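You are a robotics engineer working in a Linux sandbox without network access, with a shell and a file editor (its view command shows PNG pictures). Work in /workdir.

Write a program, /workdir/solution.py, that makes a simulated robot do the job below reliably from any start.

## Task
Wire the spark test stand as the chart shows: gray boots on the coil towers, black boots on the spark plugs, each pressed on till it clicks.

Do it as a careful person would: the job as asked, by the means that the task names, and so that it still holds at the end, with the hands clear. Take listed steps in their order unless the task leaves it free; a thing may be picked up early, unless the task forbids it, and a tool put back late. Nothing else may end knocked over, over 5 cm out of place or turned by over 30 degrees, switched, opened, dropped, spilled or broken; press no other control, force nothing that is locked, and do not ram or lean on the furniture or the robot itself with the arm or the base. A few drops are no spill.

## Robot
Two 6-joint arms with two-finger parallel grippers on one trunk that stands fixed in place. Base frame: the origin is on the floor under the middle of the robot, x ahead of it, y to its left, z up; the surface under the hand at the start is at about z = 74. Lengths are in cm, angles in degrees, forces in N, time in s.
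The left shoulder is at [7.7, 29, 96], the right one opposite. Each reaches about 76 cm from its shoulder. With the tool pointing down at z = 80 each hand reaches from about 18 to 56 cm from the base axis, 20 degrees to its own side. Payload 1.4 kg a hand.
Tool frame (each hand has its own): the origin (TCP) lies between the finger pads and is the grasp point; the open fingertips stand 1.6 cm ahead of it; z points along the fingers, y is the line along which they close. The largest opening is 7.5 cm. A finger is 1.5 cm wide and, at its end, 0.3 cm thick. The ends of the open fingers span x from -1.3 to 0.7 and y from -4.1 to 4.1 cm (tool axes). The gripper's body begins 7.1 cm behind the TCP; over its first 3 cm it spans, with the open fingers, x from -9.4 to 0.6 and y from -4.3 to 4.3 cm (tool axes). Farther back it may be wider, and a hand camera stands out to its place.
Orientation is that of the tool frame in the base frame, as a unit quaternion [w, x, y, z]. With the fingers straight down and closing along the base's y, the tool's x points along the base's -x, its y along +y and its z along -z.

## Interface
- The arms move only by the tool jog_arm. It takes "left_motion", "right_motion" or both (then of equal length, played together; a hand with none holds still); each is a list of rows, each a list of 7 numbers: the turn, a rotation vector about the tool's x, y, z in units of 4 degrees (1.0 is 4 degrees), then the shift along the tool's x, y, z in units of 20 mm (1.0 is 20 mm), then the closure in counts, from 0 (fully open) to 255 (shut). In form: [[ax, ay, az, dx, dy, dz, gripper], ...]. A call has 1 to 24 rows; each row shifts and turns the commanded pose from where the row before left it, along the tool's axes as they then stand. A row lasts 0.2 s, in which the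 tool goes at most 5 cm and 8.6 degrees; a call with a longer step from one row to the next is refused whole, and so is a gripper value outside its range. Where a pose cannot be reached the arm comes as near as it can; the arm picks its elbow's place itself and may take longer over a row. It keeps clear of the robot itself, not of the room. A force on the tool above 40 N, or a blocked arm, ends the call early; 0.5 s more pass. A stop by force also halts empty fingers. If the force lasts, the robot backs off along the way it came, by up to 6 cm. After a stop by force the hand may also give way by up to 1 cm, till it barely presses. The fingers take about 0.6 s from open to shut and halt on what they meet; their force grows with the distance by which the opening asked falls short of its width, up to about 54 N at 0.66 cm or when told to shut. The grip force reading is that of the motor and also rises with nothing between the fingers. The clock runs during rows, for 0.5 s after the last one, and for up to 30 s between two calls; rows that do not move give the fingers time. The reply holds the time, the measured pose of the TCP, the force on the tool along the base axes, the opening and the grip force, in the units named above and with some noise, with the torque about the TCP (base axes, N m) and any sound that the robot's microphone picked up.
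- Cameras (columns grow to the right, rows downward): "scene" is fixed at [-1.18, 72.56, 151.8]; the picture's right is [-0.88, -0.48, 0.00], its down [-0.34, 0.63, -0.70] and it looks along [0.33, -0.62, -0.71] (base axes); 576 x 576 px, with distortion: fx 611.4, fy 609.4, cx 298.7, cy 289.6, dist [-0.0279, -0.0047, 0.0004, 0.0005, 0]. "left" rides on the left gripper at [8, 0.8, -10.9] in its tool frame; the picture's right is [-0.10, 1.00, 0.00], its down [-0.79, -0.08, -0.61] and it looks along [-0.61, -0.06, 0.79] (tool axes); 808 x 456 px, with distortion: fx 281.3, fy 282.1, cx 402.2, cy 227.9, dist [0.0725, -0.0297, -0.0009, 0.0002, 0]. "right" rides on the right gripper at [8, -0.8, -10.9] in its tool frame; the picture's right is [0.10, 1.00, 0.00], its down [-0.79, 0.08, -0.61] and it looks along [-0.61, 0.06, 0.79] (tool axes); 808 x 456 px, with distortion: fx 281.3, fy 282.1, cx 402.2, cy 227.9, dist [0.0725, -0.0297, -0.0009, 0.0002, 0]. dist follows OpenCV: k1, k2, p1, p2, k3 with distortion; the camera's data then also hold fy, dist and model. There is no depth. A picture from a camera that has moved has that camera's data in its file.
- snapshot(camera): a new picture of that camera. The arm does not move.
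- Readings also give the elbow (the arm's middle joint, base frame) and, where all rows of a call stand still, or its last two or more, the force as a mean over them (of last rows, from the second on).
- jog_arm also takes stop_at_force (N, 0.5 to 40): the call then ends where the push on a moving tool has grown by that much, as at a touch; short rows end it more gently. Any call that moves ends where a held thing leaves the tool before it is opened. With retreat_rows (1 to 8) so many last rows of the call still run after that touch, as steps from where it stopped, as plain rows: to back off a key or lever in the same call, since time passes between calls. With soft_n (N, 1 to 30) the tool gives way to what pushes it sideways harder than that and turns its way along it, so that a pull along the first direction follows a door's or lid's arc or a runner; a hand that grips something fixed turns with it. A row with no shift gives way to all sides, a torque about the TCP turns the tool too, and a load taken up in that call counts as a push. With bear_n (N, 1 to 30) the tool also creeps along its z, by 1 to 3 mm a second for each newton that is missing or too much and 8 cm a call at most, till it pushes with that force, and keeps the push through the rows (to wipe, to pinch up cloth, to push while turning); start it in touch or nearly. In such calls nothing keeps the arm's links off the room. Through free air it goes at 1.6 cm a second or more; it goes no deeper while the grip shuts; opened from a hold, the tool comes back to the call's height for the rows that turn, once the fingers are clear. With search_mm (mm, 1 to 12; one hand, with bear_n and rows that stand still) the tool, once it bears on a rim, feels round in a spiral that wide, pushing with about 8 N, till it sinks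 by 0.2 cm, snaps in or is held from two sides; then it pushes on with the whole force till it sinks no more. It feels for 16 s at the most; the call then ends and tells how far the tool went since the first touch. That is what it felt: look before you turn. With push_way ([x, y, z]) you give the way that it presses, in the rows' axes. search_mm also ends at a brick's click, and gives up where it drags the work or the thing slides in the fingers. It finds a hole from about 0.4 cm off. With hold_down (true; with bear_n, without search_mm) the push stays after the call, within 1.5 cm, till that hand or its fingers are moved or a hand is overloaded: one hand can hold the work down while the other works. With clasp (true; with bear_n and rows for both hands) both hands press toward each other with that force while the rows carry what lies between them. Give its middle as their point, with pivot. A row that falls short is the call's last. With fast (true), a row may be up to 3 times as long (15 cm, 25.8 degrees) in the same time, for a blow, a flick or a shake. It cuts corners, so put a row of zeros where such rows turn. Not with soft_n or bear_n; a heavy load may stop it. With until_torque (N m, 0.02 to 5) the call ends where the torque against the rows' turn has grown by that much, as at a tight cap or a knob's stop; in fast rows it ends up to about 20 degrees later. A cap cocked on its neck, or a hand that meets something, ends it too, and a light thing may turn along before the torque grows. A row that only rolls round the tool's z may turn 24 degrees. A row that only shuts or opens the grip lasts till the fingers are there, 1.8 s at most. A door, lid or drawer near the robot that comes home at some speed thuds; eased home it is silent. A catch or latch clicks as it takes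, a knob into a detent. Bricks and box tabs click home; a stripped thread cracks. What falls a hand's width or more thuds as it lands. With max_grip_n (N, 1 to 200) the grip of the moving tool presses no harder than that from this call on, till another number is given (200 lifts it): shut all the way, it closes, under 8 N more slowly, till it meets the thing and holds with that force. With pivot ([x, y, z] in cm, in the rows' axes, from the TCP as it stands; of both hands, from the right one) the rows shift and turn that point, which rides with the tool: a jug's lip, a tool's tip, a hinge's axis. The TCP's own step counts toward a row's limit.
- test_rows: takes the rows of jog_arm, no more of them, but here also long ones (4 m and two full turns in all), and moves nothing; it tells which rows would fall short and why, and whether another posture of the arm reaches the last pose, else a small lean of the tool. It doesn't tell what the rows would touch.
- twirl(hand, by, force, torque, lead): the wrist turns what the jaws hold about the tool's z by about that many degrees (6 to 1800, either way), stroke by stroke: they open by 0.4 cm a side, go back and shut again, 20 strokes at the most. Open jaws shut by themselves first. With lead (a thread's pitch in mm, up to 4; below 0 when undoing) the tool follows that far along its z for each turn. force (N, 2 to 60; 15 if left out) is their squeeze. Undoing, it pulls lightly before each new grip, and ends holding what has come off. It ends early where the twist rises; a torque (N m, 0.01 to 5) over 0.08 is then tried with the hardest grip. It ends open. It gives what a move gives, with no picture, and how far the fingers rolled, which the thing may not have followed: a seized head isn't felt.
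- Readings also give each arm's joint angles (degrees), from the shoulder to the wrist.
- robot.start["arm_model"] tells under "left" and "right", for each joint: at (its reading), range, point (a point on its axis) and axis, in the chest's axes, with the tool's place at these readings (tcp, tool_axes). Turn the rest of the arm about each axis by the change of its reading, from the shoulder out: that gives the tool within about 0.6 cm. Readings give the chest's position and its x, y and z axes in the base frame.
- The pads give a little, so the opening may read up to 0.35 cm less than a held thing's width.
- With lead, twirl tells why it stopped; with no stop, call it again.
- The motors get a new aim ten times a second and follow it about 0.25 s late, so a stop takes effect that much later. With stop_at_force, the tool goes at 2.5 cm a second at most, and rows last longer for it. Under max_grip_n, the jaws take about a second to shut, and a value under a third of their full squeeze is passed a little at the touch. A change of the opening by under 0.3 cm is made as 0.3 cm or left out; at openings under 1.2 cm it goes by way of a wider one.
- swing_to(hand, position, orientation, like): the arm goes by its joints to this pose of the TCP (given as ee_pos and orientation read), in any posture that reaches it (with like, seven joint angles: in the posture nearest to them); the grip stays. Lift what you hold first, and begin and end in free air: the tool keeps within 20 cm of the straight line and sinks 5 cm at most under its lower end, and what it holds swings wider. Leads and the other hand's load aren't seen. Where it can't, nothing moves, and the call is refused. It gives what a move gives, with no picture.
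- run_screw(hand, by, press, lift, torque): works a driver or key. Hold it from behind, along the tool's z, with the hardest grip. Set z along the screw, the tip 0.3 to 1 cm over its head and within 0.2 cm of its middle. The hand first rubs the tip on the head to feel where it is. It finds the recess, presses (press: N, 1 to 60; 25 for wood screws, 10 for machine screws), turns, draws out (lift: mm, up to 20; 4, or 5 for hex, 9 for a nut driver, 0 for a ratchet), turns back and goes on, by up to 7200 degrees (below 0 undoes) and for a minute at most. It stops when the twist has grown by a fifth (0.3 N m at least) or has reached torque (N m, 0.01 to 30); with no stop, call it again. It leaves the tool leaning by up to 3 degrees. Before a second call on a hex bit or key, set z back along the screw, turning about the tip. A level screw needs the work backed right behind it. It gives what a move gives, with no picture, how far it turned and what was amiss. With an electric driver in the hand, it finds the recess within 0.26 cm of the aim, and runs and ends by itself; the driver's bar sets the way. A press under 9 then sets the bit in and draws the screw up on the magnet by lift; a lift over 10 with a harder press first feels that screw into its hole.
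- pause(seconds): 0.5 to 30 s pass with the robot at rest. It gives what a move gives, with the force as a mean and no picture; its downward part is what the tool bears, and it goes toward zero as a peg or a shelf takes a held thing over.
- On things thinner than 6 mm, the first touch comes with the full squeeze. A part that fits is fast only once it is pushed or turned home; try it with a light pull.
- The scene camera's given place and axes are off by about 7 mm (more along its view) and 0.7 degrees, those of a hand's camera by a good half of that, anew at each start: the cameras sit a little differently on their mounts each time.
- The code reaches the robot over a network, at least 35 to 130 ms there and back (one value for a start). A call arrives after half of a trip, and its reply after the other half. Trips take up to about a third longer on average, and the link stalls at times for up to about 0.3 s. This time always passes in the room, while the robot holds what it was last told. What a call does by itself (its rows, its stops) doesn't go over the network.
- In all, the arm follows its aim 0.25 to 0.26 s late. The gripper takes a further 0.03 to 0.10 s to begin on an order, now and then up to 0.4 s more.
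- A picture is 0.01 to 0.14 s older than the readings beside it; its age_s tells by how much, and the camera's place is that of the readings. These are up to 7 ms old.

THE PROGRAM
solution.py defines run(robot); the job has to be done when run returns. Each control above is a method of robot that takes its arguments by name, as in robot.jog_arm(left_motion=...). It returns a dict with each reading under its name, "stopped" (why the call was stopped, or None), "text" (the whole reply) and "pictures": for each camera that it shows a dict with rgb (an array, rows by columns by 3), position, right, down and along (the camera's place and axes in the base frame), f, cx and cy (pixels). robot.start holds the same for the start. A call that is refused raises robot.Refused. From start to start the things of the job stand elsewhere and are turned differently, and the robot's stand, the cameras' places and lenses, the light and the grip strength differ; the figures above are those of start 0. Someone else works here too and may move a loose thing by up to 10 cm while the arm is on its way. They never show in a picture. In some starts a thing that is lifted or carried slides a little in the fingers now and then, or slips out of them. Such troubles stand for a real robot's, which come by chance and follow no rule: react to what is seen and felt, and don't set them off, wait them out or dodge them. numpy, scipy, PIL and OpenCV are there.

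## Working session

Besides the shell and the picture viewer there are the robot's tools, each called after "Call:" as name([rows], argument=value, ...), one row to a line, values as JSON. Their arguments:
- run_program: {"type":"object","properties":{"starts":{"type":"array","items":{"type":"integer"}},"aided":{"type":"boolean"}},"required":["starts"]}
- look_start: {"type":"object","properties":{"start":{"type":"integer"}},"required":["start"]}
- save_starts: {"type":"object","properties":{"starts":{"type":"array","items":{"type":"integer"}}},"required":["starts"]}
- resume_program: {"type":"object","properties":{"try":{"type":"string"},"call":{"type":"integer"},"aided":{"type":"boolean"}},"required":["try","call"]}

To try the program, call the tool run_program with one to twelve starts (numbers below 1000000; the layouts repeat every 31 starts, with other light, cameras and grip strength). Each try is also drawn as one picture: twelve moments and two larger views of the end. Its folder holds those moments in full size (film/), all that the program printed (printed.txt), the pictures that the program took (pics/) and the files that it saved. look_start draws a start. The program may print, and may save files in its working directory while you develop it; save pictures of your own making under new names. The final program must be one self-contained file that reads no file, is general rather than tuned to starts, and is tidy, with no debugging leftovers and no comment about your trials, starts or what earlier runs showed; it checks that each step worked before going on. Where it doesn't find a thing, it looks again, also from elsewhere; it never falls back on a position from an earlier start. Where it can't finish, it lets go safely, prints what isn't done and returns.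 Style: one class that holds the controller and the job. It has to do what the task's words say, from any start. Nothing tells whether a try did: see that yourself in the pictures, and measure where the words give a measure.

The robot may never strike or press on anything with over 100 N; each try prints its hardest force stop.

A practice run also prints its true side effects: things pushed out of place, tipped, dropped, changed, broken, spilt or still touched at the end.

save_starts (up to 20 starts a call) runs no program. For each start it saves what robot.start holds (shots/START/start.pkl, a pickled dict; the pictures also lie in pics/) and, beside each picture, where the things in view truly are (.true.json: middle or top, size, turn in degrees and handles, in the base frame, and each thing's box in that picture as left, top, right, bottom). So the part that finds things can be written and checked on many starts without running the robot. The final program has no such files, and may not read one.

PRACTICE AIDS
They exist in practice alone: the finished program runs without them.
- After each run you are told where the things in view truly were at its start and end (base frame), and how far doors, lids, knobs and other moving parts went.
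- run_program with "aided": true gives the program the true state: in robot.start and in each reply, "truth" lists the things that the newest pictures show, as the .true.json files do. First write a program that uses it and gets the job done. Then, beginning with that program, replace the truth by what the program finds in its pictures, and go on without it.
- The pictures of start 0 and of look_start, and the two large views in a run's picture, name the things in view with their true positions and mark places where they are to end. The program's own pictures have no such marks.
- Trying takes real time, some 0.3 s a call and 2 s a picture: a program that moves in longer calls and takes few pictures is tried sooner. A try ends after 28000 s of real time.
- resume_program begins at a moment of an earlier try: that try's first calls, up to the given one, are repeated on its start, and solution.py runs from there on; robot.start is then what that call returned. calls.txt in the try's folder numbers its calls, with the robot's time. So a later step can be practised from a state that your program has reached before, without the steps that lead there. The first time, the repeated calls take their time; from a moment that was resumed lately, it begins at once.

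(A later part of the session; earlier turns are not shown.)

```bash
cd /workdir; cat src/j_job.py
```

```text
# --------------------------------------------------------------------- job

WIRING = {"A": "3", "B": "2", "C": "1", "D": "6", "E": "4", "F": "7", "G": "8", "H": "5"}

# Each lead with the posts that its boots go to in turn. A gray boot first hangs on the outer tower, which lays
# its black boot beside the stand; a black boot waits, unclicked, where it leaves room for the gray ones below.
MOVES = [("D", "A5D3"), ("E", "H4E"), ("F", "H5F"), ("G", "H6G"), ("H", "H"), ("G", "8"), ("F", "7"), ("D", "6"),
         ("C", "A5C"), ("B", "A3B"), ("A", "A"), ("B", "2"), ("C", "1"), ("A", "3"), ("H", "5")]
HUNG = {"gray": 1.3, "black": 1.5}
PARKED = np.radians([-58, 5, 92, 80, 90, 0])
ABOVE_ALL = 14.5
LIGHT_GRIP = 14
TRIM_LIMIT = np.radians([0.8, 0.8, 0.8, 2, 2, 2])


class SparkStandWirer:
    """Wires the stand lead by lead. All poses are in the stand's frame; a step that fails raises RuntimeError."""

    def __init__(self, robot):
        self.robot, self.reply = robot, robot.start
        self.model, self.fixed = stand_model(), stand_balls()
        self.errors, self.covariance, self.sightings = ERROR_MEAN.copy(), np.diag(ERROR_SPREAD ** 2), []
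        self.aim = {hand: self.reading(hand) for hand in HANDS}
        self.nominal = {hand: inverse(self.aim[hand]) @ view_of(robot.start["pictures"][hand]).pose for hand in HANDS}
        self.mount = dict(self.nominal)
        self.offset = {hand: np.zeros(6) for hand in HANDS}  # true joint angles less read ones, as last seen
        self.trim = {hand: np.zeros(6) for hand in HANDS}  # commanded joint angles less those reached
        self.counts = dict.fromkeys(HANDS, 0)
        self.hand = "left"
        self.held = None  # the boot in the fingers, in the tool's frame
        self.places, self.depths = {}, {}  # the post that each (lead, kind) is on; how deep on each post
        self.loose, self.cables, self.spurned = [], np.zeros((0, 4)), []
        self.clicked = False

    # ---- arm control

    def reading(self, hand):
        axes = Rotation.from_quat(np.roll(self.reply[hand + "_orientation"], -1)).as_matrix()
        return frame(axes, self.reply[hand + "_ee_pos"])

    def gap(self):
        return self.reply[self.hand + "_finger_gap"]

    def joints(self):
        return joints_for(self.hand, self.reading(self.hand))[0]

    def joints_at(self, pose):
        return joints_for(self.hand, stand_pose(self.errors) @ pose, self.offset[self.hand])[0]

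    def pose_at(self, joints):
        return inverse(stand_pose(self.errors)) @ chain(self.hand, joints + self.offset[self.hand])[0]

    def tool(self):
        return self.pose_at(self.joints())

    def jog(self, rows, **options):
        """Play rows of turns and shifts; returns whether they ran through."""
        hand = self.hand
        for first in range(0, len(rows), 24):
            motion = [[*map(float, row), self.counts[hand]] for row in rows[first:first + 24]]
            self.reply = self.robot.jog_arm(**{hand + "_motion": motion}, **options)
            self.clicked |= "snap" in self.reply["text"]
            if self.reply["stopped"] or "out of reach" in self.reply["text"]:
                self.aim[hand], self.trim[hand] = self.reading(hand), np.zeros(6)
                return False
        return True

    def drive(self, stops, stride=1.5, still=1):
        """Command the arm through these joint angles."""
        hand, rows = self.hand, []
        for joints in joint_path(hand, [joints_for(hand, self.aim[hand])[0], *stops], stride):
            pose = chain(hand, np.clip(joints, *LIMITS.T))[0]
            rows.append(step_of(inverse(self.aim[hand]) @ pose) / np.repeat([np.radians(4), 2], 3))
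            self.aim[hand] = pose
        return self.jog(rows + [np.zeros(6)] * still)

    def reach(self, goal, tolerance=0.15, tries=3):
        """Bring the tool to a pose nearby, making up for the joints' sag and friction."""
        target, trim = self.joints_at(goal), self.trim
        for _ in range(tries):
            if not self.drive([target + trim[self.hand]]):
                return False
            miss = step_of(inverse(goal) @ self.tool())
            if np.linalg.norm(miss[3:]) < tolerance and np.linalg.norm(miss[:3]) < 0.03:
                break
            trim[self.hand] = np.clip(trim[self.hand] + 0.8 * (target - self.joints()), -TRIM_LIMIT, TRIM_LIMIT)
        return np.linalg.norm(miss[3:]) < 0.6

    def travel(self, goal, floor=ABOVE_ALL):
        """Go to a pose by the lowest clear way that keeps the tool above a floor."""
        hand = self.hand
        self.offset[hand] = joint_errors(self.errors, hand).copy()
        ends, balls, routes = (self.tool(), goal), self.obstacles(), []
        for rise in (0, 3, 6, 10, 15):
            tops = [frame(origin=(max(floor - end[2, 3], 0) + rise) * Z) @ end for end in ends]
            stops = [np.clip(self.joints_at(top), LIMITS[:, 0] + 0.05, LIMITS[:, 1] - 0.05) for top in tops]
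            poses = np.array([self.pose_at(joints) for joints in joint_path(hand, stops, 2.5)])
            low = np.maximum(floor - 1 - poses[:, 2, 3], 0)
            routes.append(((self.strain(hand, poses, self.gap(), balls, 1.5) + low).max() + 0.03 * rise, stops))
        stops = min(routes, key=lambda route: route[0])[1]
        if not self.drive([joints + self.trim[hand] for joints in (*stops, self.joints_at(goal))],
                          3.0 if self.held else 4.5):
            raise RuntimeError("the arm was stopped on its way")

    def use(self, hand):
        """Work with this hand; the other one is parked first."""
        if hand != self.hand:
            self.park()
            self.hand = hand

    def park(self):
        self.travel(self.pose_at(PARKED))

    def open_to(self, gap):
        counts = round(255 * (1 - gap / 7.5))
        if counts != self.counts[self.hand]:
            self.counts[self.hand] = counts
            self.jog([np.zeros(6)], max_grip_n=200)

    def squeeze(self, newtons):
        self.counts[self.hand] = 255
        self.jog([np.zeros(6)] * 7, max_grip_n=newtons)

    # ---- seeing

    def picture(self):
        return view_of(self.robot.snapshot(camera=self.hand)["pictures"][self.hand])

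    def look(self, view=None, gap=None):
        """A picture from the hand, placed on the stand; this also refines what is known of the arm's errors."""
        hand, view, mount = self.hand, view or self.picture(), self.mount[self.hand]
        joints = joints_for(hand, view.pose @ inverse(self.nominal[hand]))[0]
        view.pose = mount
        view.hidden = grown(hand_mask(view, gap or self.gap()), 1)
        in_hand = covered(view, [boot_hull(self.held)] if self.held else [])
        view.pose = expected = self.pose_at(joints) @ mount
        boots = covered(view, [boot_hull(boot) for boot in self.mounted()])
        jacobian = camera_pose(self.errors, hand, joints, mount)[1]
        information = register(view, self.model, grown(view.hidden | view.red | in_hand | boots, 3), expected,
                               jacobian @ self.covariance @ jacobian.T + UNMODELLED)
        if information is not None:
            self.sightings = [seen for seen in self.sightings[-70:]
                              if seen.hand != hand or np.abs(seen.joints - joints).max() > 0.08]
            self.sightings.append(SimpleNamespace(
                hand=hand, joints=joints, mount=mount, pose=view.pose,
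                weight=information @ np.linalg.inv(4 * np.eye(6) + UNMODELLED @ information)))
            self.errors, self.covariance = calibrate(self.errors, self.sightings)
            self.offset[hand] = joints_for(hand, stand_pose(self.errors) @ view.pose @ inverse(mount))[0] - joints
        view.placed = information is not None
        return view

    def find_the_stand(self):
        """Find the stand roughly, from the hand that sees it best."""
        for attempt in range(4):
            found = []
            for self.hand in HANDS:
                if attempt:
                    self.drive([np.radians([30 - 12 * attempt, 12, 85, 95 - 12 * attempt, 90, 20 * attempt - 30])], 4.5)
                view = self.picture() if attempt else view_of(self.robot.start["pictures"][self.hand])
                pose, view.pose = view.pose, self.nominal[self.hand]
                blocked, view.pose = grown(hand_mask(view, self.gap()), 6) | view.red, pose
                found.append((*find_stand(view, self.model, blocked), self.hand))
            found.sort(key=lambda result: -result[1])
            stand, match, _ = found[0]
            if match > 0.65:
                self.errors[12:] = *stand[:3, 3], turn_of(stand[:3, :3])[2]
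                self.covariance[12:, 12:] = np.diag([1, 1, 0.01, 0.003])
                return [hand for *_, hand in found]
        raise RuntimeError("the stand wasn't found")

    def calibrate_hands(self):
        """Find each camera on its hand and each hand on the stand."""
        hands = self.find_the_stand()
        for self.hand in hands:
            first, gap = self.picture(), self.gap()
            self.travel(self.viewpoint([2, 21 * HANDS[self.hand], 0], -20 * HANDS[self.hand], 30), 22)
            self.open_to(OPENING["gray"])
            shots = [(first, gap), (self.picture(), self.gap())]
            self.mount[self.hand] = find_mount([(copy(view), gap) for view, gap in shots], self.nominal[self.hand])[0]
            for view, gap in shots:
                self.look(view, gap)
            self.park()

    def viewpoint(self, target, heading, distance):
        """A tool pose from which the hand's camera has a target well in view, looking about along a heading."""
        swing, pitch, lean, extra = np.array(list(itertools.product(
            range(-60, 61, 15), range(-10, 41, 10), (0, 15, -15), (-4, 0, 4)))).T
        axes = attitude(heading + swing, pitch, lean)
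        eye = self.mount[self.hand][:3, 3] + (distance + extra)[:, None] * unit([-0.33, 0, 1])
        poses = frame(axes, target - (axes @ eye[:, :, None])[..., 0])
        dislike = (swing / 60) ** 2 + ((pitch - 5) / 50) ** 2 + (lean / 40) ** 2 + (extra / 10) ** 2
        return poses[(self.strain(self.hand, poses, 3.5, self.obstacles(), 2.5) * 3 + dislike).argmin()]

    def survey(self, spots):
        """Look at each (place, heading) and note the loose boots and cables that show."""
        boots = []
        for place, heading, distance in spots:
            self.travel(self.viewpoint(place, heading, distance))
            view = self.look()
            view.hidden |= grown(covered(view, [boot_hull(boot) for boot in self.mounted()]), 4)
            boots += loose_boots(view, distance + 14)
        self.loose = distinct(boots)

    def mounted(self, but=None):
        return [boot_on(post, depth) for post, depth in self.depths.items() if post != but]

    # ---- planning

    def obstacles(self, but=None):
        """Balls for the stand and the boots on it, less one post and its boot."""
        balls = self.fixed
        if but:
            balls = balls[(np.linalg.norm(balls[:, 1:3] - tip_of(but)[1:], axis=1) > 0.01)]
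        return np.vstack([balls] + [boot_balls(boot) for boot in self.mounted(but)])

    def strain(self, hand, poses, gap, balls, margin=0.6):
        """How near each tool pose comes to the arm's limits or to a collision: 0 is well clear, 2 or more touches."""
        shape, poses = poses.shape[:-2], poses.reshape(-1, 4, 4)
        based = stand_pose(self.errors) @ poses
        joints, room = joints_for(hand, based, joint_errors(self.errors, hand))
        misread = inverse(based[room.argmax()]) @ chain(hand, joints[room.argmax()])[0]
        corners = hand_corners(based, hand, gap)
        platform = np.minimum(platform_clearance(corners), platform_clearance(hand_corners(based @ misread, hand, gap)))
        return 2 * (shortfall(room, 0.14) + shortfall(platform - 0.1, margin) + shortfall(
            ball_clearance(poses, gap, balls), margin) + shortfall(corners[..., 2].min(1) - TABLE, margin / 2)).reshape(shape)

    def post_strain(self, hand, post, depth, grips):
        """For each lean and grip: the strain of putting a boot on a post, or taking it off."""
        kind, balls = kind_of(post), self.obstacles(post)
        width = 2 * PROFILE[kind][-1, 1] - 0.1
        on, off = (boot_on(post, d).pose @ ROLLS[:, None] @ grips for d in (depth, -1.0))
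        return np.maximum.reduce([self.strain(hand, on, OPENING[kind], balls), self.strain(hand, on, width, balls),
                                  self.strain(hand, off, width, balls)]) + 0.8 * LEANS[:, None] ** 2

    def table_strain(self, hand, boot, grips):
        """For each lean and grip: the strain of taking a loose boot."""
        rolled, gap = levelled(boot) @ ROLLS[:, None], OPENING[boot.kind]
        poses, balls = rolled @ grips, self.obstacles()
        others = [boot_balls(other) for other in self.loose
                  if np.linalg.norm(along(other, 1.5) - along(boot, 1.5)) > 1.3]
        clutter = ball_clearance(poses.reshape(-1, 4, 4), gap, np.vstack([self.cables] + others))
        return (self.strain(hand, poses, gap, balls) + self.strain(hand, lifted(poses, rolled, 4), gap, balls[:0]) / 2
                + np.minimum(0.3 * shortfall(clutter, 0.4), 1.5).reshape(poses.shape[:2]) + 1.5 * LEANS[:, None] ** 2)

    def plan(self, boot, source, post, depth, hands=HANDS):
        """The hand, lean and grip that suit both taking a boot and putting it on a post."""
        (grips, dislike), plans = grip_choices(boot.kind), []
        for hand in hands:
            taking = (self.post_strain(hand, source, self.depths[source], grips) if source
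                      else self.table_strain(hand, boot, grips))
            cost = taking + self.post_strain(hand, post, depth, grips).min(axis=0) + dislike + 0.15 * (hand != self.hand)
            lean, grip = np.unravel_index(cost.argmin(), cost.shape)
            plans.append(SimpleNamespace(cost=cost.min(), hand=hand, roll=ROLLS[lean], grip=grips[grip]))
        return min(plans, key=lambda plan: plan.cost)

    # ---- finding boots

    def find_gray(self, post, depth):
        """The loose gray boot on a post's side that is best taken next."""
        side = np.sign(tip_of(post)[1])
        self.use("left" if side > 0 else "right")
        self.survey([([x, 25 * side, 0], -90 * side, 28) for x in (-2, 17)])
        boots = [boot for boot in self.loose if boot.kind == "gray" and boot.merit > 0.75]
        if not boots:
            raise RuntimeError("no loose gray boot was found")
        return min(boots, key=lambda boot: self.plan(boot, None, post, depth, [self.hand]).cost + 3 * (1 - boot.merit)
                   + 0.05 * np.linalg.norm(along(boot, 2.0) - [-4, 20 * side, 1])
                   + sum(np.linalg.norm(along(boot, 2.0) - spot) < 2 for spot in self.spurned))

    def find_black(self, lead):
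        """The loose black boot that lies beside a lead's gray boot."""
        tip = tip_of(self.places[lead, "gray"])
        side = np.sign(tip[1])
        expected = np.array([-4, tip[1] + 7 * side, 1])
        self.use("left" if side > 0 else "right")
        self.survey([(expected, 0, 23)])
        boots = [boot for boot in self.loose if boot.kind == "black" and boot.pose[0, 0] > 0.3]
        if not boots:
            raise RuntimeError("the black boot wasn't found")
        return min(boots, key=lambda boot: np.linalg.norm(along(boot, 0.0) - expected) + 8 * (1 - boot.pose[0, 0]))

    # ---- handling boots

    def pick(self, boot, source, post, depth):
        """Grip a boot, on the table or on a source post, so that it can go on to another post."""
        plan = self.plan(boot, source, post, depth)
        self.use(plan.hand)
        self.open_to(OPENING[boot.kind])
        rolled = levelled(boot) @ plan.roll
        self.travel(lifted(rolled @ plan.grip, rolled, 5))
        for height in (0,) if source else (2.2, 0):
            view = self.look()
            boot = fit_boot(view, loosened(boot, 2, 0.2))
            if boot.merit < 0.6 or not (source or shade_fits(view, boot)):
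                raise RuntimeError("the boot isn't where it was seen")
            if height:
                self.cables = cable_balls(view, boot)
                plan = self.plan(boot, source, post, depth, [self.hand])
            rolled = levelled(boot) @ plan.roll
            goal = lifted(rolled @ plan.grip, rolled, height)
            goal[2, 3] += max(0.15 - hand_corners(goal[None], self.hand, self.gap())[..., 2].min(), 0)
            self.reach(goal)
        boot = fit_boot(self.look(), loosened(boot, 2, 0.12))
        before = carried(inverse(self.tool()), boot)
        self.squeeze(LIGHT_GRIP)
        if not 1.1 < self.gap() < 2.3:
            raise RuntimeError("the fingers missed the boot")
        self.held = gripped(before, (2, 1.5, 0.12, 0.07, 0.1))
        return rolled

    def check_held(self):
        """Look, and see how the boot lies in the fingers now."""
        view = self.look()
        local = copy(view)
        local.pose = self.mount[self.hand]
        fresh = fit_boot(local, gripped(self.held, (7, 1.5, 0.4, 0.07, 0.3)))
        if fresh.end < 0.6 or self.gap() < 1.0:
            raise RuntimeError("the boot slipped out")
        ends = [project(local, along(boot, np.array([0, length_of(boot.kind)]))) for boot in (fresh, self.held)]
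        slid = np.abs(ends[0] - ends[1]).max() > 3
        self.held = fresh if slid else fit_boot(local, loosened(self.held, 0.7, 0.03))
        return view

    def grip_now(self):
        return inverse(levelled(self.held) @ frame(about(0, np.pi)))

    def mouth(self, post):
        """Where the held boot's mouth is from a post's tip."""
        return apply(self.tool(), along(self.held, length_of(self.held.kind))) - tip_of(post)

    def slide(self, post, rolled, depth, most):
        """Push or pull the held boot along a post to a depth, with a force that grows while it sticks."""
        hand, force, at = self.hand, 0.0, self.mouth(post)[0]
        way = np.sign(depth - at)
        self.clicked = False
        while way * (depth - at) > 0 and force < (most if way * at > 0.45 or way < 0 else 9) and not self.clicked:
            goal = frame(origin=(at + 0.35 * way) * X) @ rolled @ self.grip_now()
            target = self.joints_at(goal)
            point = apply(stand_pose(self.errors), tip_of(post))
            push = yielding(hand, target, point, way * force * stand_pose(self.errors)[:3, 0])
            if not self.drive([target + self.trim[hand] + push]):
                break
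            gained = way * (self.mouth(post)[0] - at)
            at += way * gained
            force = max(force + (max(1.2, 0.2 * force) if gained < 0.17 else min(2 * (0.4 - gained), 0.3)), 0)
            stray = frame(origin=(at - (goal @ self.held.pose)[0, 3] - length_of(self.held.kind) + tip_of(post)[0]) * X)
            self.trim[hand] = np.clip(self.trim[hand] + 0.4 * (self.joints_at(stray @ goal) - self.joints()),
                                      -TRIM_LIMIT, TRIM_LIMIT)
        self.drive([self.joints()])
        return self.mouth(post)[0]

    def put(self, post, home, low):
        """Carry the held boot to a post and press it on: till it clicks, or only so far that it hangs there."""
        kind = self.held.kind
        depth = SEATED[kind] if home else HUNG[kind]
        roll = ROLLS[self.post_strain(self.hand, post, depth, self.grip_now()[None]).argmin()]
        rolled = boot_on(post, 0).pose @ roll
        self.travel(lifted(frame(origin=-1.3 * X) @ rolled @ self.grip_now(), rolled, 0 if low else 3),
                    0 if low else ABOVE_ALL)
        self.check_held()
        for shift in (0, 0.15, -0.15, 0.3, -0.3):
            shifted = frame(origin=shift * Z) @ rolled
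            for _ in range(3):
                self.reach(frame(origin=-0.6 * X) @ shifted @ self.grip_now(), 0.07, 4)
                self.check_held()
                if np.linalg.norm(self.mouth(post)[1:] - [0, shift]) < 0.15:
                    break
            self.squeeze(200)
            reached = self.slide(post, shifted, depth + 0.6 * home, 36 if home else 12)
            if self.clicked or (not home and reached > 0.8):
                self.depths[post] = SEATED[kind] if self.clicked else reached
                break
            self.slide(post, shifted, -0.5, 25)
            self.squeeze(LIGHT_GRIP)
        else:
            raise RuntimeError("the boot wouldn't go on")
        self.held = None
        self.open_to(OPENING[kind])
        self.reach(lifted(self.tool(), rolled, 5), 1)

    def move(self, lead, post):
        """Bring one of a lead's boots to a post."""
        kind, home = kind_of(post), post in (lead, WIRING[lead])
        depth, source = SEATED[kind] if home else HUNG[kind], self.places.get((lead, kind))
        if source:
            boot = boot_on(source, self.depths[source])
        else:
            boot = self.find_gray(post, depth) if kind == "gray" else self.find_black(lead)
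        rolled = self.pick(boot, source, post, depth)
        if source:
            del self.places[lead, kind], self.depths[source]
            self.slide(source, frame(rolled[:3, :3], boot_on(source, 0).pose[:3, 3]), -1.0, 25)
        else:
            self.reach(lifted(self.tool(), rolled, 4), 1)
            self.check_held()
        self.put(post, home, low=bool(source) and kind == "gray")
        self.places[lead, kind] = post

    def run(self):
        self.calibrate_hands()
        for lead, posts in MOVES:
            for post in posts:
                self.move(lead, post)
        self.park()


def run(robot):
    SparkStandWirer(robot).run()
```

```bash
cd /workdir; cat src/d_hand.py src/e_stand.py src/f_boots.py
```

```text
# -------------------------------------------------------------------- hand

FINGER_BACK = 0.68
FINGER = np.array([[1.36, -0.87, 0.25], [-1.38, -3.0, 0.75], [-5.3, -7.1, 2.45], [-7.1, -9.4, 2.45]])  # z, x, thickness


def finger_corners(gap, side):
    """Corners of a finger's cross-sections, from the tip to the root."""
    return np.array([[(x, side * (gap / 2 + y), z) for x in (FINGER_BACK, front) for y in (0, thickness)]
                     for z, front, thickness in FINGER])


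def hand_mask(view, gap):
    """Where the hand shows in its own camera; the view's pose is in the tool frame."""
    solids = [np.array(list(itertools.product((-9.4, 0.8), (-4.5, 4.5), (-10.0, -6.2))))]
    for side in (1, -1):
        corners = finger_corners(gap, side)
        solids += [corners[:2], corners[1:]]
    return covered(view, solids)


def finger_edges(view, gap):
    """Points on the fingers' outlines, their pixels, normals and the signs of their contrast."""
    outer = [(FINGER_BACK, 0.25, 1.36), (FINGER_BACK, 0.754, -1.38), (FINGER_BACK, 1.72, -3.67)]
    tip = [(FINGER_BACK, 0, 1.36), (FINGER_BACK, 0.25, 1.36)]
    inner = [(-0.87, 0.01, 1.31), (-2.59, 0.07, -0.7), (-4.17, 0.14, -3.3)]
    lines = [(outer, (14, 22), -Y), (tip, (3,), -Z), (inner, (8, 10), Y)]
    points, tangents, inward = [], [], []
    for side, (line, counts, way) in itertools.product((1, -1), lines):
        line = (np.array(line) + [0, gap / 2, 0]) * [1, side, 1]
        for start, end, count in zip(line, line[1:], counts):
            points.append(start + np.linspace(0.15, 0.85, count)[:, None] * (end - start))
            tangents.append(np.tile(unit(end - start), (count, 1)))
            inward.append(np.tile(way * [1, side, 1], (count, 1)))
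    points = np.vstack(points)
    pixels, normals = normals_in(view, points, np.vstack(tangents))
    return points, pixels, normals, -np.sign(((project(view, points + 0.05 * np.vstack(inward)) - pixels) * normals).sum(1))


def find_mount(shots, nominal):
    """The camera's true place on the tool, from the fingers' outlines in (view, gap) pairs."""
    shifts = np.array(list(itertools.product(*(np.arange(-r, r + 0.01, r / 11) for r in (1.2, 1.2, 2.2)))))
    score = 0
    for view, gap in shots:
        view.pose = nominal
        points, _, normals, signs = (part[::3] for part in finger_edges(view, gap))
        level = cv2.GaussianBlur(np.log(view.light + 15), (0, 0), 1.5)
        slope = np.dstack([cv2.Sobel(level, cv2.CV_32F, 1, 0), cv2.Sobel(level, cv2.CV_32F, 0, 1)])
        pixels = to_pixels(view, apply(inverse(nominal), points)[None] - shifts[:, None])
        score = score + np.tanh((sample(slope, pixels) * normals).sum(2) * signs).sum(1)
    mount = nominal @ frame(origin=shifts[score.argmax()])
    prior = np.diag(np.repeat((0.006, 0.6), 3) ** -2.0)
    for reach in (5, 3):
        parts = []
        for view, gap in shots:
            view.pose = mount
            points, pixels, normals, signs = finger_edges(view, gap)
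            parts.append((-motion_jacobian(view, mount, points, normals),
                          *edge_peaks(view.light, pixels, normals, signs, reach, view.red)))
        step, _, weight = settle(*map(np.vstack, zip(*parts)), (2, 2, 1.5, 1, 1, 0.7, 0.7), prior,
                                 step_of(inverse(mount) @ nominal), np.zeros(6))
        mount = mount @ nudge(step)
    return mount, float((weight > 0.5).mean())


# ------------------------------------------------------------------- stand
# Stand frame: origin on the table under the middle of the tower tips, x along the towers and plugs.

TOWERS, PLUGS = "ABCDEFGH", "12345678"
COLUMNS = 14.0 - 4.0 * np.arange(8)
TOWER_Z, PLUG_Z, PLUG_X = 3.76, 10.35, 5.9


def stand_model():
    model = SimpleNamespace(boxes=[], cones=[])
    add_box(model, (-0.3, 12.9), (-19.5, 19.5), (0, 0.6), 0.2)
    add_box(model, (2.42, 6.72), (-15.75, 15.75), (0.6, 5.6), 0.15)
    add_box(model, (10.45, 12.45), (-17, 17), (8.8, 11.78), 0.45)
    add_box(model, (10.45, 12.45), (-16, 16), (11.78, 11.79), 0.85, False)
    add_box(model, (10.64, 10.9), (-14.1, 14.1), (6.3, 8.8), 0.2)
    add_box(model, (10.63, 10.64), (-8, 8), (6.32, 8.38), 0.45)
    for side in (1, -1):
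        add_box(model, (10.66, 12.2), sorted((14.07 * side, 15.95 * side)), (0.6, 8.8), 0.15)
        for x in (1.1, 11.3):
            add_turned(model, (x, 18.1 * side, 0), Z, [(0.6, 0.8), (1.2, 0.7)], 0.4, False)
    for y in COLUMNS:
        add_turned(model, (0, y, TOWER_Z), X, [(-0.01, 0.24), (0, 0.24)], 0.5)
        add_turned(model, (0, y, TOWER_Z), X, [(0, 0.4), (0.3, 0.62)], 0.15, False)
        add_turned(model, (0, y, TOWER_Z), X, [(0.3, 0.62), (2.42, 0.62)], 0.15)
        add_turned(model, (0, y, PLUG_Z), X, [(PLUG_X, 0.3), (6.48, 0.3)], 0.7, False)
        add_turned(model, (0, y, PLUG_Z), X, [(6.48, 0.47), (8.15, 0.47), (8.15, 0.6), (9.6, 0.6)], 0.9)
        add_turned(model, (0, y, PLUG_Z), X, [(9.6, 0.8), (10.45, 0.8)], 0.6, False)
    return model


def correlation(view, level, blocked, pixels, shades):
    """For each row of pixels, how well the picture's shades there go with the expected ones."""
    used = ~flagged(blocked, pixels)
    seen, known = (used * (values - (used * values).sum(1, keepdims=True) / (used.sum(1, keepdims=True) + 1e-9))
                   for values in (sample(level, pixels), np.log(shades)))
    return (seen * known).sum(1) / np.sqrt((seen ** 2).sum(1) * (known ** 2).sum(1) + 1e-9), used.mean(1)


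def find_stand(view, model, blocked):
    """The stand's pose on the table that matches the picture's shades best, and their correlation."""
    eye, level = view.pose[:3, 3], cv2.GaussianBlur(np.log(view.light + 15), (0, 0), 1.5)
    aims = np.array([(x, y, 0) for x in np.arange(-3, 15, 2.0) for y in np.linspace(-23, 23, 17)]
                    + [(x, y, 11.6) for x in (11.3, 12.2) for y in np.linspace(-15, 15, 16)])

    def search(middle, spans, counts):
        local_eye = about(2, -middle[2]) @ (eye - [middle[0], middle[1], TABLE])
        rays = unit(aims - local_eye)
        reach, shades = cast(model, local_eye, rays)
        points = local_eye + rays * np.minimum(reach, -local_eye[2] / rays[:, 2])[:, None]
        trials = middle + np.array(list(itertools.product(*(np.linspace(-s, s, n) for s, n in zip(spans, counts)))))
        placed = points @ about(2, -trials[:, 2]) + np.c_[trials[:, :2], np.full(len(trials), TABLE)][:, None]
        score, share = correlation(view, level, blocked, project(view, placed), shades)
        score *= np.minimum(share / 0.6, 1)
        return score.max(), tuple(trials[score.argmax()])

    _, best = max(search(np.array([39.0, y, 0.0]), (15, 12, 0.3), (25, 21, 7)) for y in (-25, 0, 25))
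    match, best = search(np.array(best), (2.5, 2.5, 0.1), (11, 11, 9))
    return frame(about(2, best[2]), [best[0], best[1], TABLE]), match


def home_in(view, model, blocked, covariance):
    """Bring a view that may be far off near to the stand by its shades; returns their correlation."""
    eye, random = view.pose[:3, 3], np.random.default_rng(0)
    aims = random.uniform([-3, -23, 0], [15, 23, 0], (700, 3))
    aims[:250] = random.uniform([6, -18, 10], [13, 18, 11.6], (250, 3))
    aims = aims[~flagged(blocked, project(view, aims))]
    if len(aims) < 60:
        return 0.0
    rays = unit(aims - eye)
    reach, shades = cast(model, eye, rays)
    reach = np.minimum(reach, -eye[2] / np.minimum(rays[:, 2], -1e-3))
    near = reach < np.linalg.norm(aims - eye, axis=1) + 22
    local, shades = apply(inverse(view.pose), eye + rays * reach[:, None])[near], shades[near]
    level = cv2.GaussianBlur(np.log(view.light + 15), (0, 0), 2)
    stiffness, mean, spread = np.linalg.inv(covariance), np.zeros(6), covariance
    for count in (900, 400, 300, 300):
        steps = random.multivariate_normal(mean, spread, count)
        steps[0] = mean
        moved = (local - steps[:, None, 3:]) @ Rotation.from_rotvec(steps[:, :3]).as_matrix()
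        score, share = correlation(view, level, blocked, to_pixels(view, moved), shades)
        merit = score * np.minimum(share / 0.7, 1) - 0.003 * ((steps @ stiffness) * steps).sum(1)
        best = np.argsort(-merit)[:24]
        mean, spread = steps[best[:8]].mean(axis=0), 1.3 * np.cov(steps[best].T) + 0.005 * covariance
    view.pose = view.pose @ nudge(steps[best[0]])
    return float(score[best[0]])


# ------------------------------------------------------------------- boots
# A boot's frame has its origin where the cable enters it, and x toward its mouth.

CABLE = 0.315
PROFILE = {"gray": np.array([(0, 0.41), (1.62, 1.01), (4.2, 1.01)]),
           "black": np.array([(0, 0.41), (1.98, 0.855), (5.17, 0.855)])}
END_PROBES = np.array([  # along the boot, toward the eye, aside; weight: red is due if it is positive, else none is
    (-0.2, 0.35, 0, 3), (-0.7, 0.35, 0, 2), (-1.3, 0.3, 0, 1.5), (-1.9, 0.3, 0, 0.6),
    (0.25, 0.5, 0, -3), (0.7, 0.65, 0, -2), (1.4, 0.9, 0, -1), (2.5, 0.9, 0, -0.7), (3.5, 0.9, 0, -0.5),
    *((s, toward, side * aside, weight) for side in (1, -1) for s, toward, aside, weight in (
        (-0.25, 0.25, 0.2, 1.5), (-1.2, 0.25, 0.2, 1), (0.3, 0.35, 0.35, -2), (0.9, 0.5, 0.55, -1.5),
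        (1.6, 0.5, 0.75, -0.8), (-0.3, 0, 0.6, -0.5), (-1.3, 0, 0.6, -0.4)))])


def boot_at(kind, junction, axis, spread):
    """A boot and its uncertainty; spread is of its pitch, yaw (degrees) and place along, aside and up."""
    scale = np.r_[1e-3, np.radians(spread[:2]), spread[2:]]
    return SimpleNamespace(kind=kind, pose=frame(np.column_stack([axis, *across(axis)]), junction),
                           covariance=np.diag(scale ** 2))


def loosened(boot, degrees, cm):
    extra = np.diag(np.r_[0, np.radians([degrees] * 2), [cm] * 3] ** 2)
    return SimpleNamespace(kind=boot.kind, pose=boot.pose, covariance=boot.covariance + extra)


def carried(pose, boot):
    """The same boot in another frame."""
    return SimpleNamespace(kind=boot.kind, pose=pose @ boot.pose, covariance=boot.covariance)


def length_of(kind):
    return PROFILE[kind][-1, 0]


def along(boot, distance):
    return boot.pose[:3, 3] + np.multiply.outer(distance, boot.pose[:3, 0])


def boot_hull(boot):
    ring = np.array([(0, np.cos(a), np.sin(a)) for a in np.arange(10) * np.pi / 5])
    return apply(boot.pose, np.vstack([s * X + r * ring for s, r in PROFILE[boot.kind]]))


def probe_pixels(view, junctions, axes, probes):
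    offset = view.pose[:3, 3] - junctions
    toward = unit(offset - axes * (offset * axes).sum(1, keepdims=True))
    return project(view, junctions[:, None] + probes[:, :3] @ np.stack([axes, toward, np.cross(axes, toward)], 1))


def end_score(view, junctions, axes):
    """How well, up to 1, a red cable ends at each junction, coming along its axis."""
    pixels = probe_pixels(view, junctions, axes, END_PROBES)
    weights = END_PROBES[:, 3]
    miss = np.abs(np.clip(2 * sample(view.redness, pixels) - 0.3, 0, 1) - (weights > 0))
    return 1 - np.where(flagged(view.hidden, pixels), 0.5 * (END_PROBES[:, 0] < 1), miss) @ np.abs(weights) / 10


def shade_of(view, boot):
    """The boot's lightness as a share of that of the table about it."""
    body = probe_pixels(view, boot.pose[None, :3, 3], boot.pose[None, :3, 0],
                        np.array([(s, 0.6, y) for s in np.arange(0.7, 3.6, 0.4) for y in (-0.3, 0.3)]))[0]
    around = project(view, along(boot, 2.0) * [1, 1, 0] + np.array(list(itertools.product(*[range(-6, 7, 2)] * 2, [0]))))
    body, around = (sample(view.light, p[~flagged(view.hidden | view.red, p)]) for p in (body, around))
    return np.median(body) / np.percentile(around, 75) if len(body) > 4 and len(around) > 4 else np.nan


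def boot_edges(view, boot):
    """Outline points and tangents of the boot and its cable, a point inside for each, and which are the cable's."""
    stations, radii = np.vstack([(-1.7, CABLE), (0, CABLE), PROFILE[boot.kind]]).T
    first, last = np.array([0, 2, 3]), np.array([1, 3, 4])
    points, tangents = turned_edges(view.pose[:3, 3], along(boot, stations[first]), np.tile(boot.pose[:3, 0], (3, 1)),
                                    stations[last] - stations[first], radii[first], radii[last], along=5, around=16)
    eye = apply(inverse(boot.pose), view.pose[:3, 3])
    taper = (radii[3] - radii[2]) / stations[3]
    near_arc, far_arc = np.array([0, 1, 2, 13, 14, 15]), np.arange(5, 11)
    shown = np.zeros(points.shape[:2], bool)
    shown[:, :10] = True
    shown[1] &= abs(radii[2] + taper * eye[0]) < 0.9 * np.hypot(eye[1], eye[2])
    shown[0, 26 + near_arc] = True
    shown[2, 26 + (near_arc if eye[0] < stations[-1] else far_arc)] = True
    cone = np.nonzero(shown)[0]
    return points[shown], tangents[shown], along(boot, (stations[first] + stations[last])[cone] / 2), cone == 0


def fit_boot(view, boot):
    """The boot refined on one picture; its merit, about 1 at best, tells how well it shows there."""
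    random, prior = np.random.default_rng(0), np.eye(8) / np.radians(7) ** 2
    prior[:6, :6] = np.linalg.inv(boot.covariance)
    mean, spread = np.zeros(6), boot.covariance
    for count in (2500, 600, 400):
        steps = np.vstack([mean, random.multivariate_normal(mean, spread, count)])
        axes = Rotation.from_rotvec(steps[:, :3]).apply(X) @ boot.pose[:3, :3].T
        merit = end_score(view, apply(boot.pose, steps[:, 3:]), axes) - 0.012 * ((steps @ prior[:6, :6]) * steps).sum(1)
        best = steps[np.argsort(-merit)[:20]]
        mean, spread = best[0], 0.5 * np.cov(best.T) + 0.02 * boot.covariance
    found = SimpleNamespace(kind=boot.kind, pose=boot.pose @ nudge(mean))
    beside_red = view.hidden | grown(view.red, 2)
    wide = int(np.clip(0.6 * view.focal[0] / np.linalg.norm(found.pose[:3, 3] - view.pose[:3, 3]), 5, 12))
    for reach in (wide, 4):
        points, tangents, inside, cable = boot_edges(view, found)
        pixels, normals = normals_in(view, points, tangents)
        inward = np.sign(((project(view, inside) - pixels) * normals).sum(1))
        red = edge_peaks(view.tint, pixels, normals, inward, reach, view.hidden, 0.08)
        body = edge_peaks(view.light, pixels, normals, -inward * (boot.kind == "black"), reach, beside_red, 0.012)
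        places, strength = (np.where(cable[:, None], a, b) for a, b in zip(red, body))
        jacobian = motion_jacobian(view, found.pose, points, normals)
        bendable = apply(inverse(found.pose), points)[:, :1] < -0.05
        jacobian = np.hstack([jacobian, jacobian[:, 1:3] * bendable])
        pull, start = np.r_[step_of(inverse(found.pose) @ boot.pose), 0, 0], np.zeros(8)
        if reach > 4:
            start, information, _ = settle(jacobian, places, strength * cable[:, None], (3, 3, 2), prior, pull, start)
            steps = random.multivariate_normal(start, 1.5 * np.linalg.inv(prior + information), 500)
            miss = places - (steps @ jacobian.T)[:, :, None]
            support = (np.sqrt(strength) / (1 + (miss / 1.2) ** 2)).max(axis=2).sum(axis=1)
            start = steps[(support - 0.3 * (((steps - pull) @ prior) * (steps - pull)).sum(1)).argmax()]
        step, information, weight = settle(jacobian, places, strength, (1.5, 1.2, 1, 0.8, 0.8), prior, pull, start)
        found.pose = found.pose @ nudge(step)
    found.covariance = np.linalg.inv(prior + information)[:6, :6]
    found.end = float(end_score(view, found.pose[None, :3, 3], found.pose[None, :3, 0])[0])
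    share = (weight > 0.5)[~cable].sum() / max((~cable & ~flagged(beside_red, pixels)).sum(), 12)
    found.merit = 1.6 * found.end + 0.6 * min(share, 0.9) - 1.1
    return found


def shade_fits(view, boot):
    shade = shade_of(view, boot)
    return shade < 0.55 if boot.kind == "black" else shade > 0.5


def loose_boots(view, within=48.0):
    """All boots that lie on the table and show in the view."""
    spots = at_height(view, np.argwhere(view.red & ~view.hidden)[:, ::-1], 1.0)
    spots = spots[np.linalg.norm(spots - view.pose[:3, 3], axis=1) < within]
    spots = np.unique(np.rint(spots * 4), axis=0) / 4
    if not len(spots):
        return []
    headings = about(2, np.radians(np.arange(0, 360, 12)))[:, :, 0]
    scores = np.array([end_score(view, spots, np.tile(axis, (len(spots), 1))) for axis in headings])
    score, heading = scores.max(axis=0), headings[scores.argmax(axis=0)]
    boots = []
    while score.max() > 0.55:
        k = score.argmax()
        score[np.linalg.norm(spots - spots[k], axis=1) < 1.0] = 0
        boots += [fit_boot(view, boot_at(kind, spots[k] - (1.0 - PROFILE[kind][-1, 1]) * Z, heading[k],
                                         (5, 10, 0.4, 0.4, 0.2))) for kind in PROFILE]
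    return distinct([boot for boot in boots if boot.merit > 0.6 and shade_fits(view, boot)])


def distinct(boots):
    """The boots, best first, without second sightings of the same one."""
    kept = []
    for boot in sorted(boots, key=lambda boot: -boot.merit):
        if all(np.linalg.norm(along(boot, 0.7) - along(other, 0.7)) > 1.2 for other in kept):
            kept.append(boot)
    return kept
```

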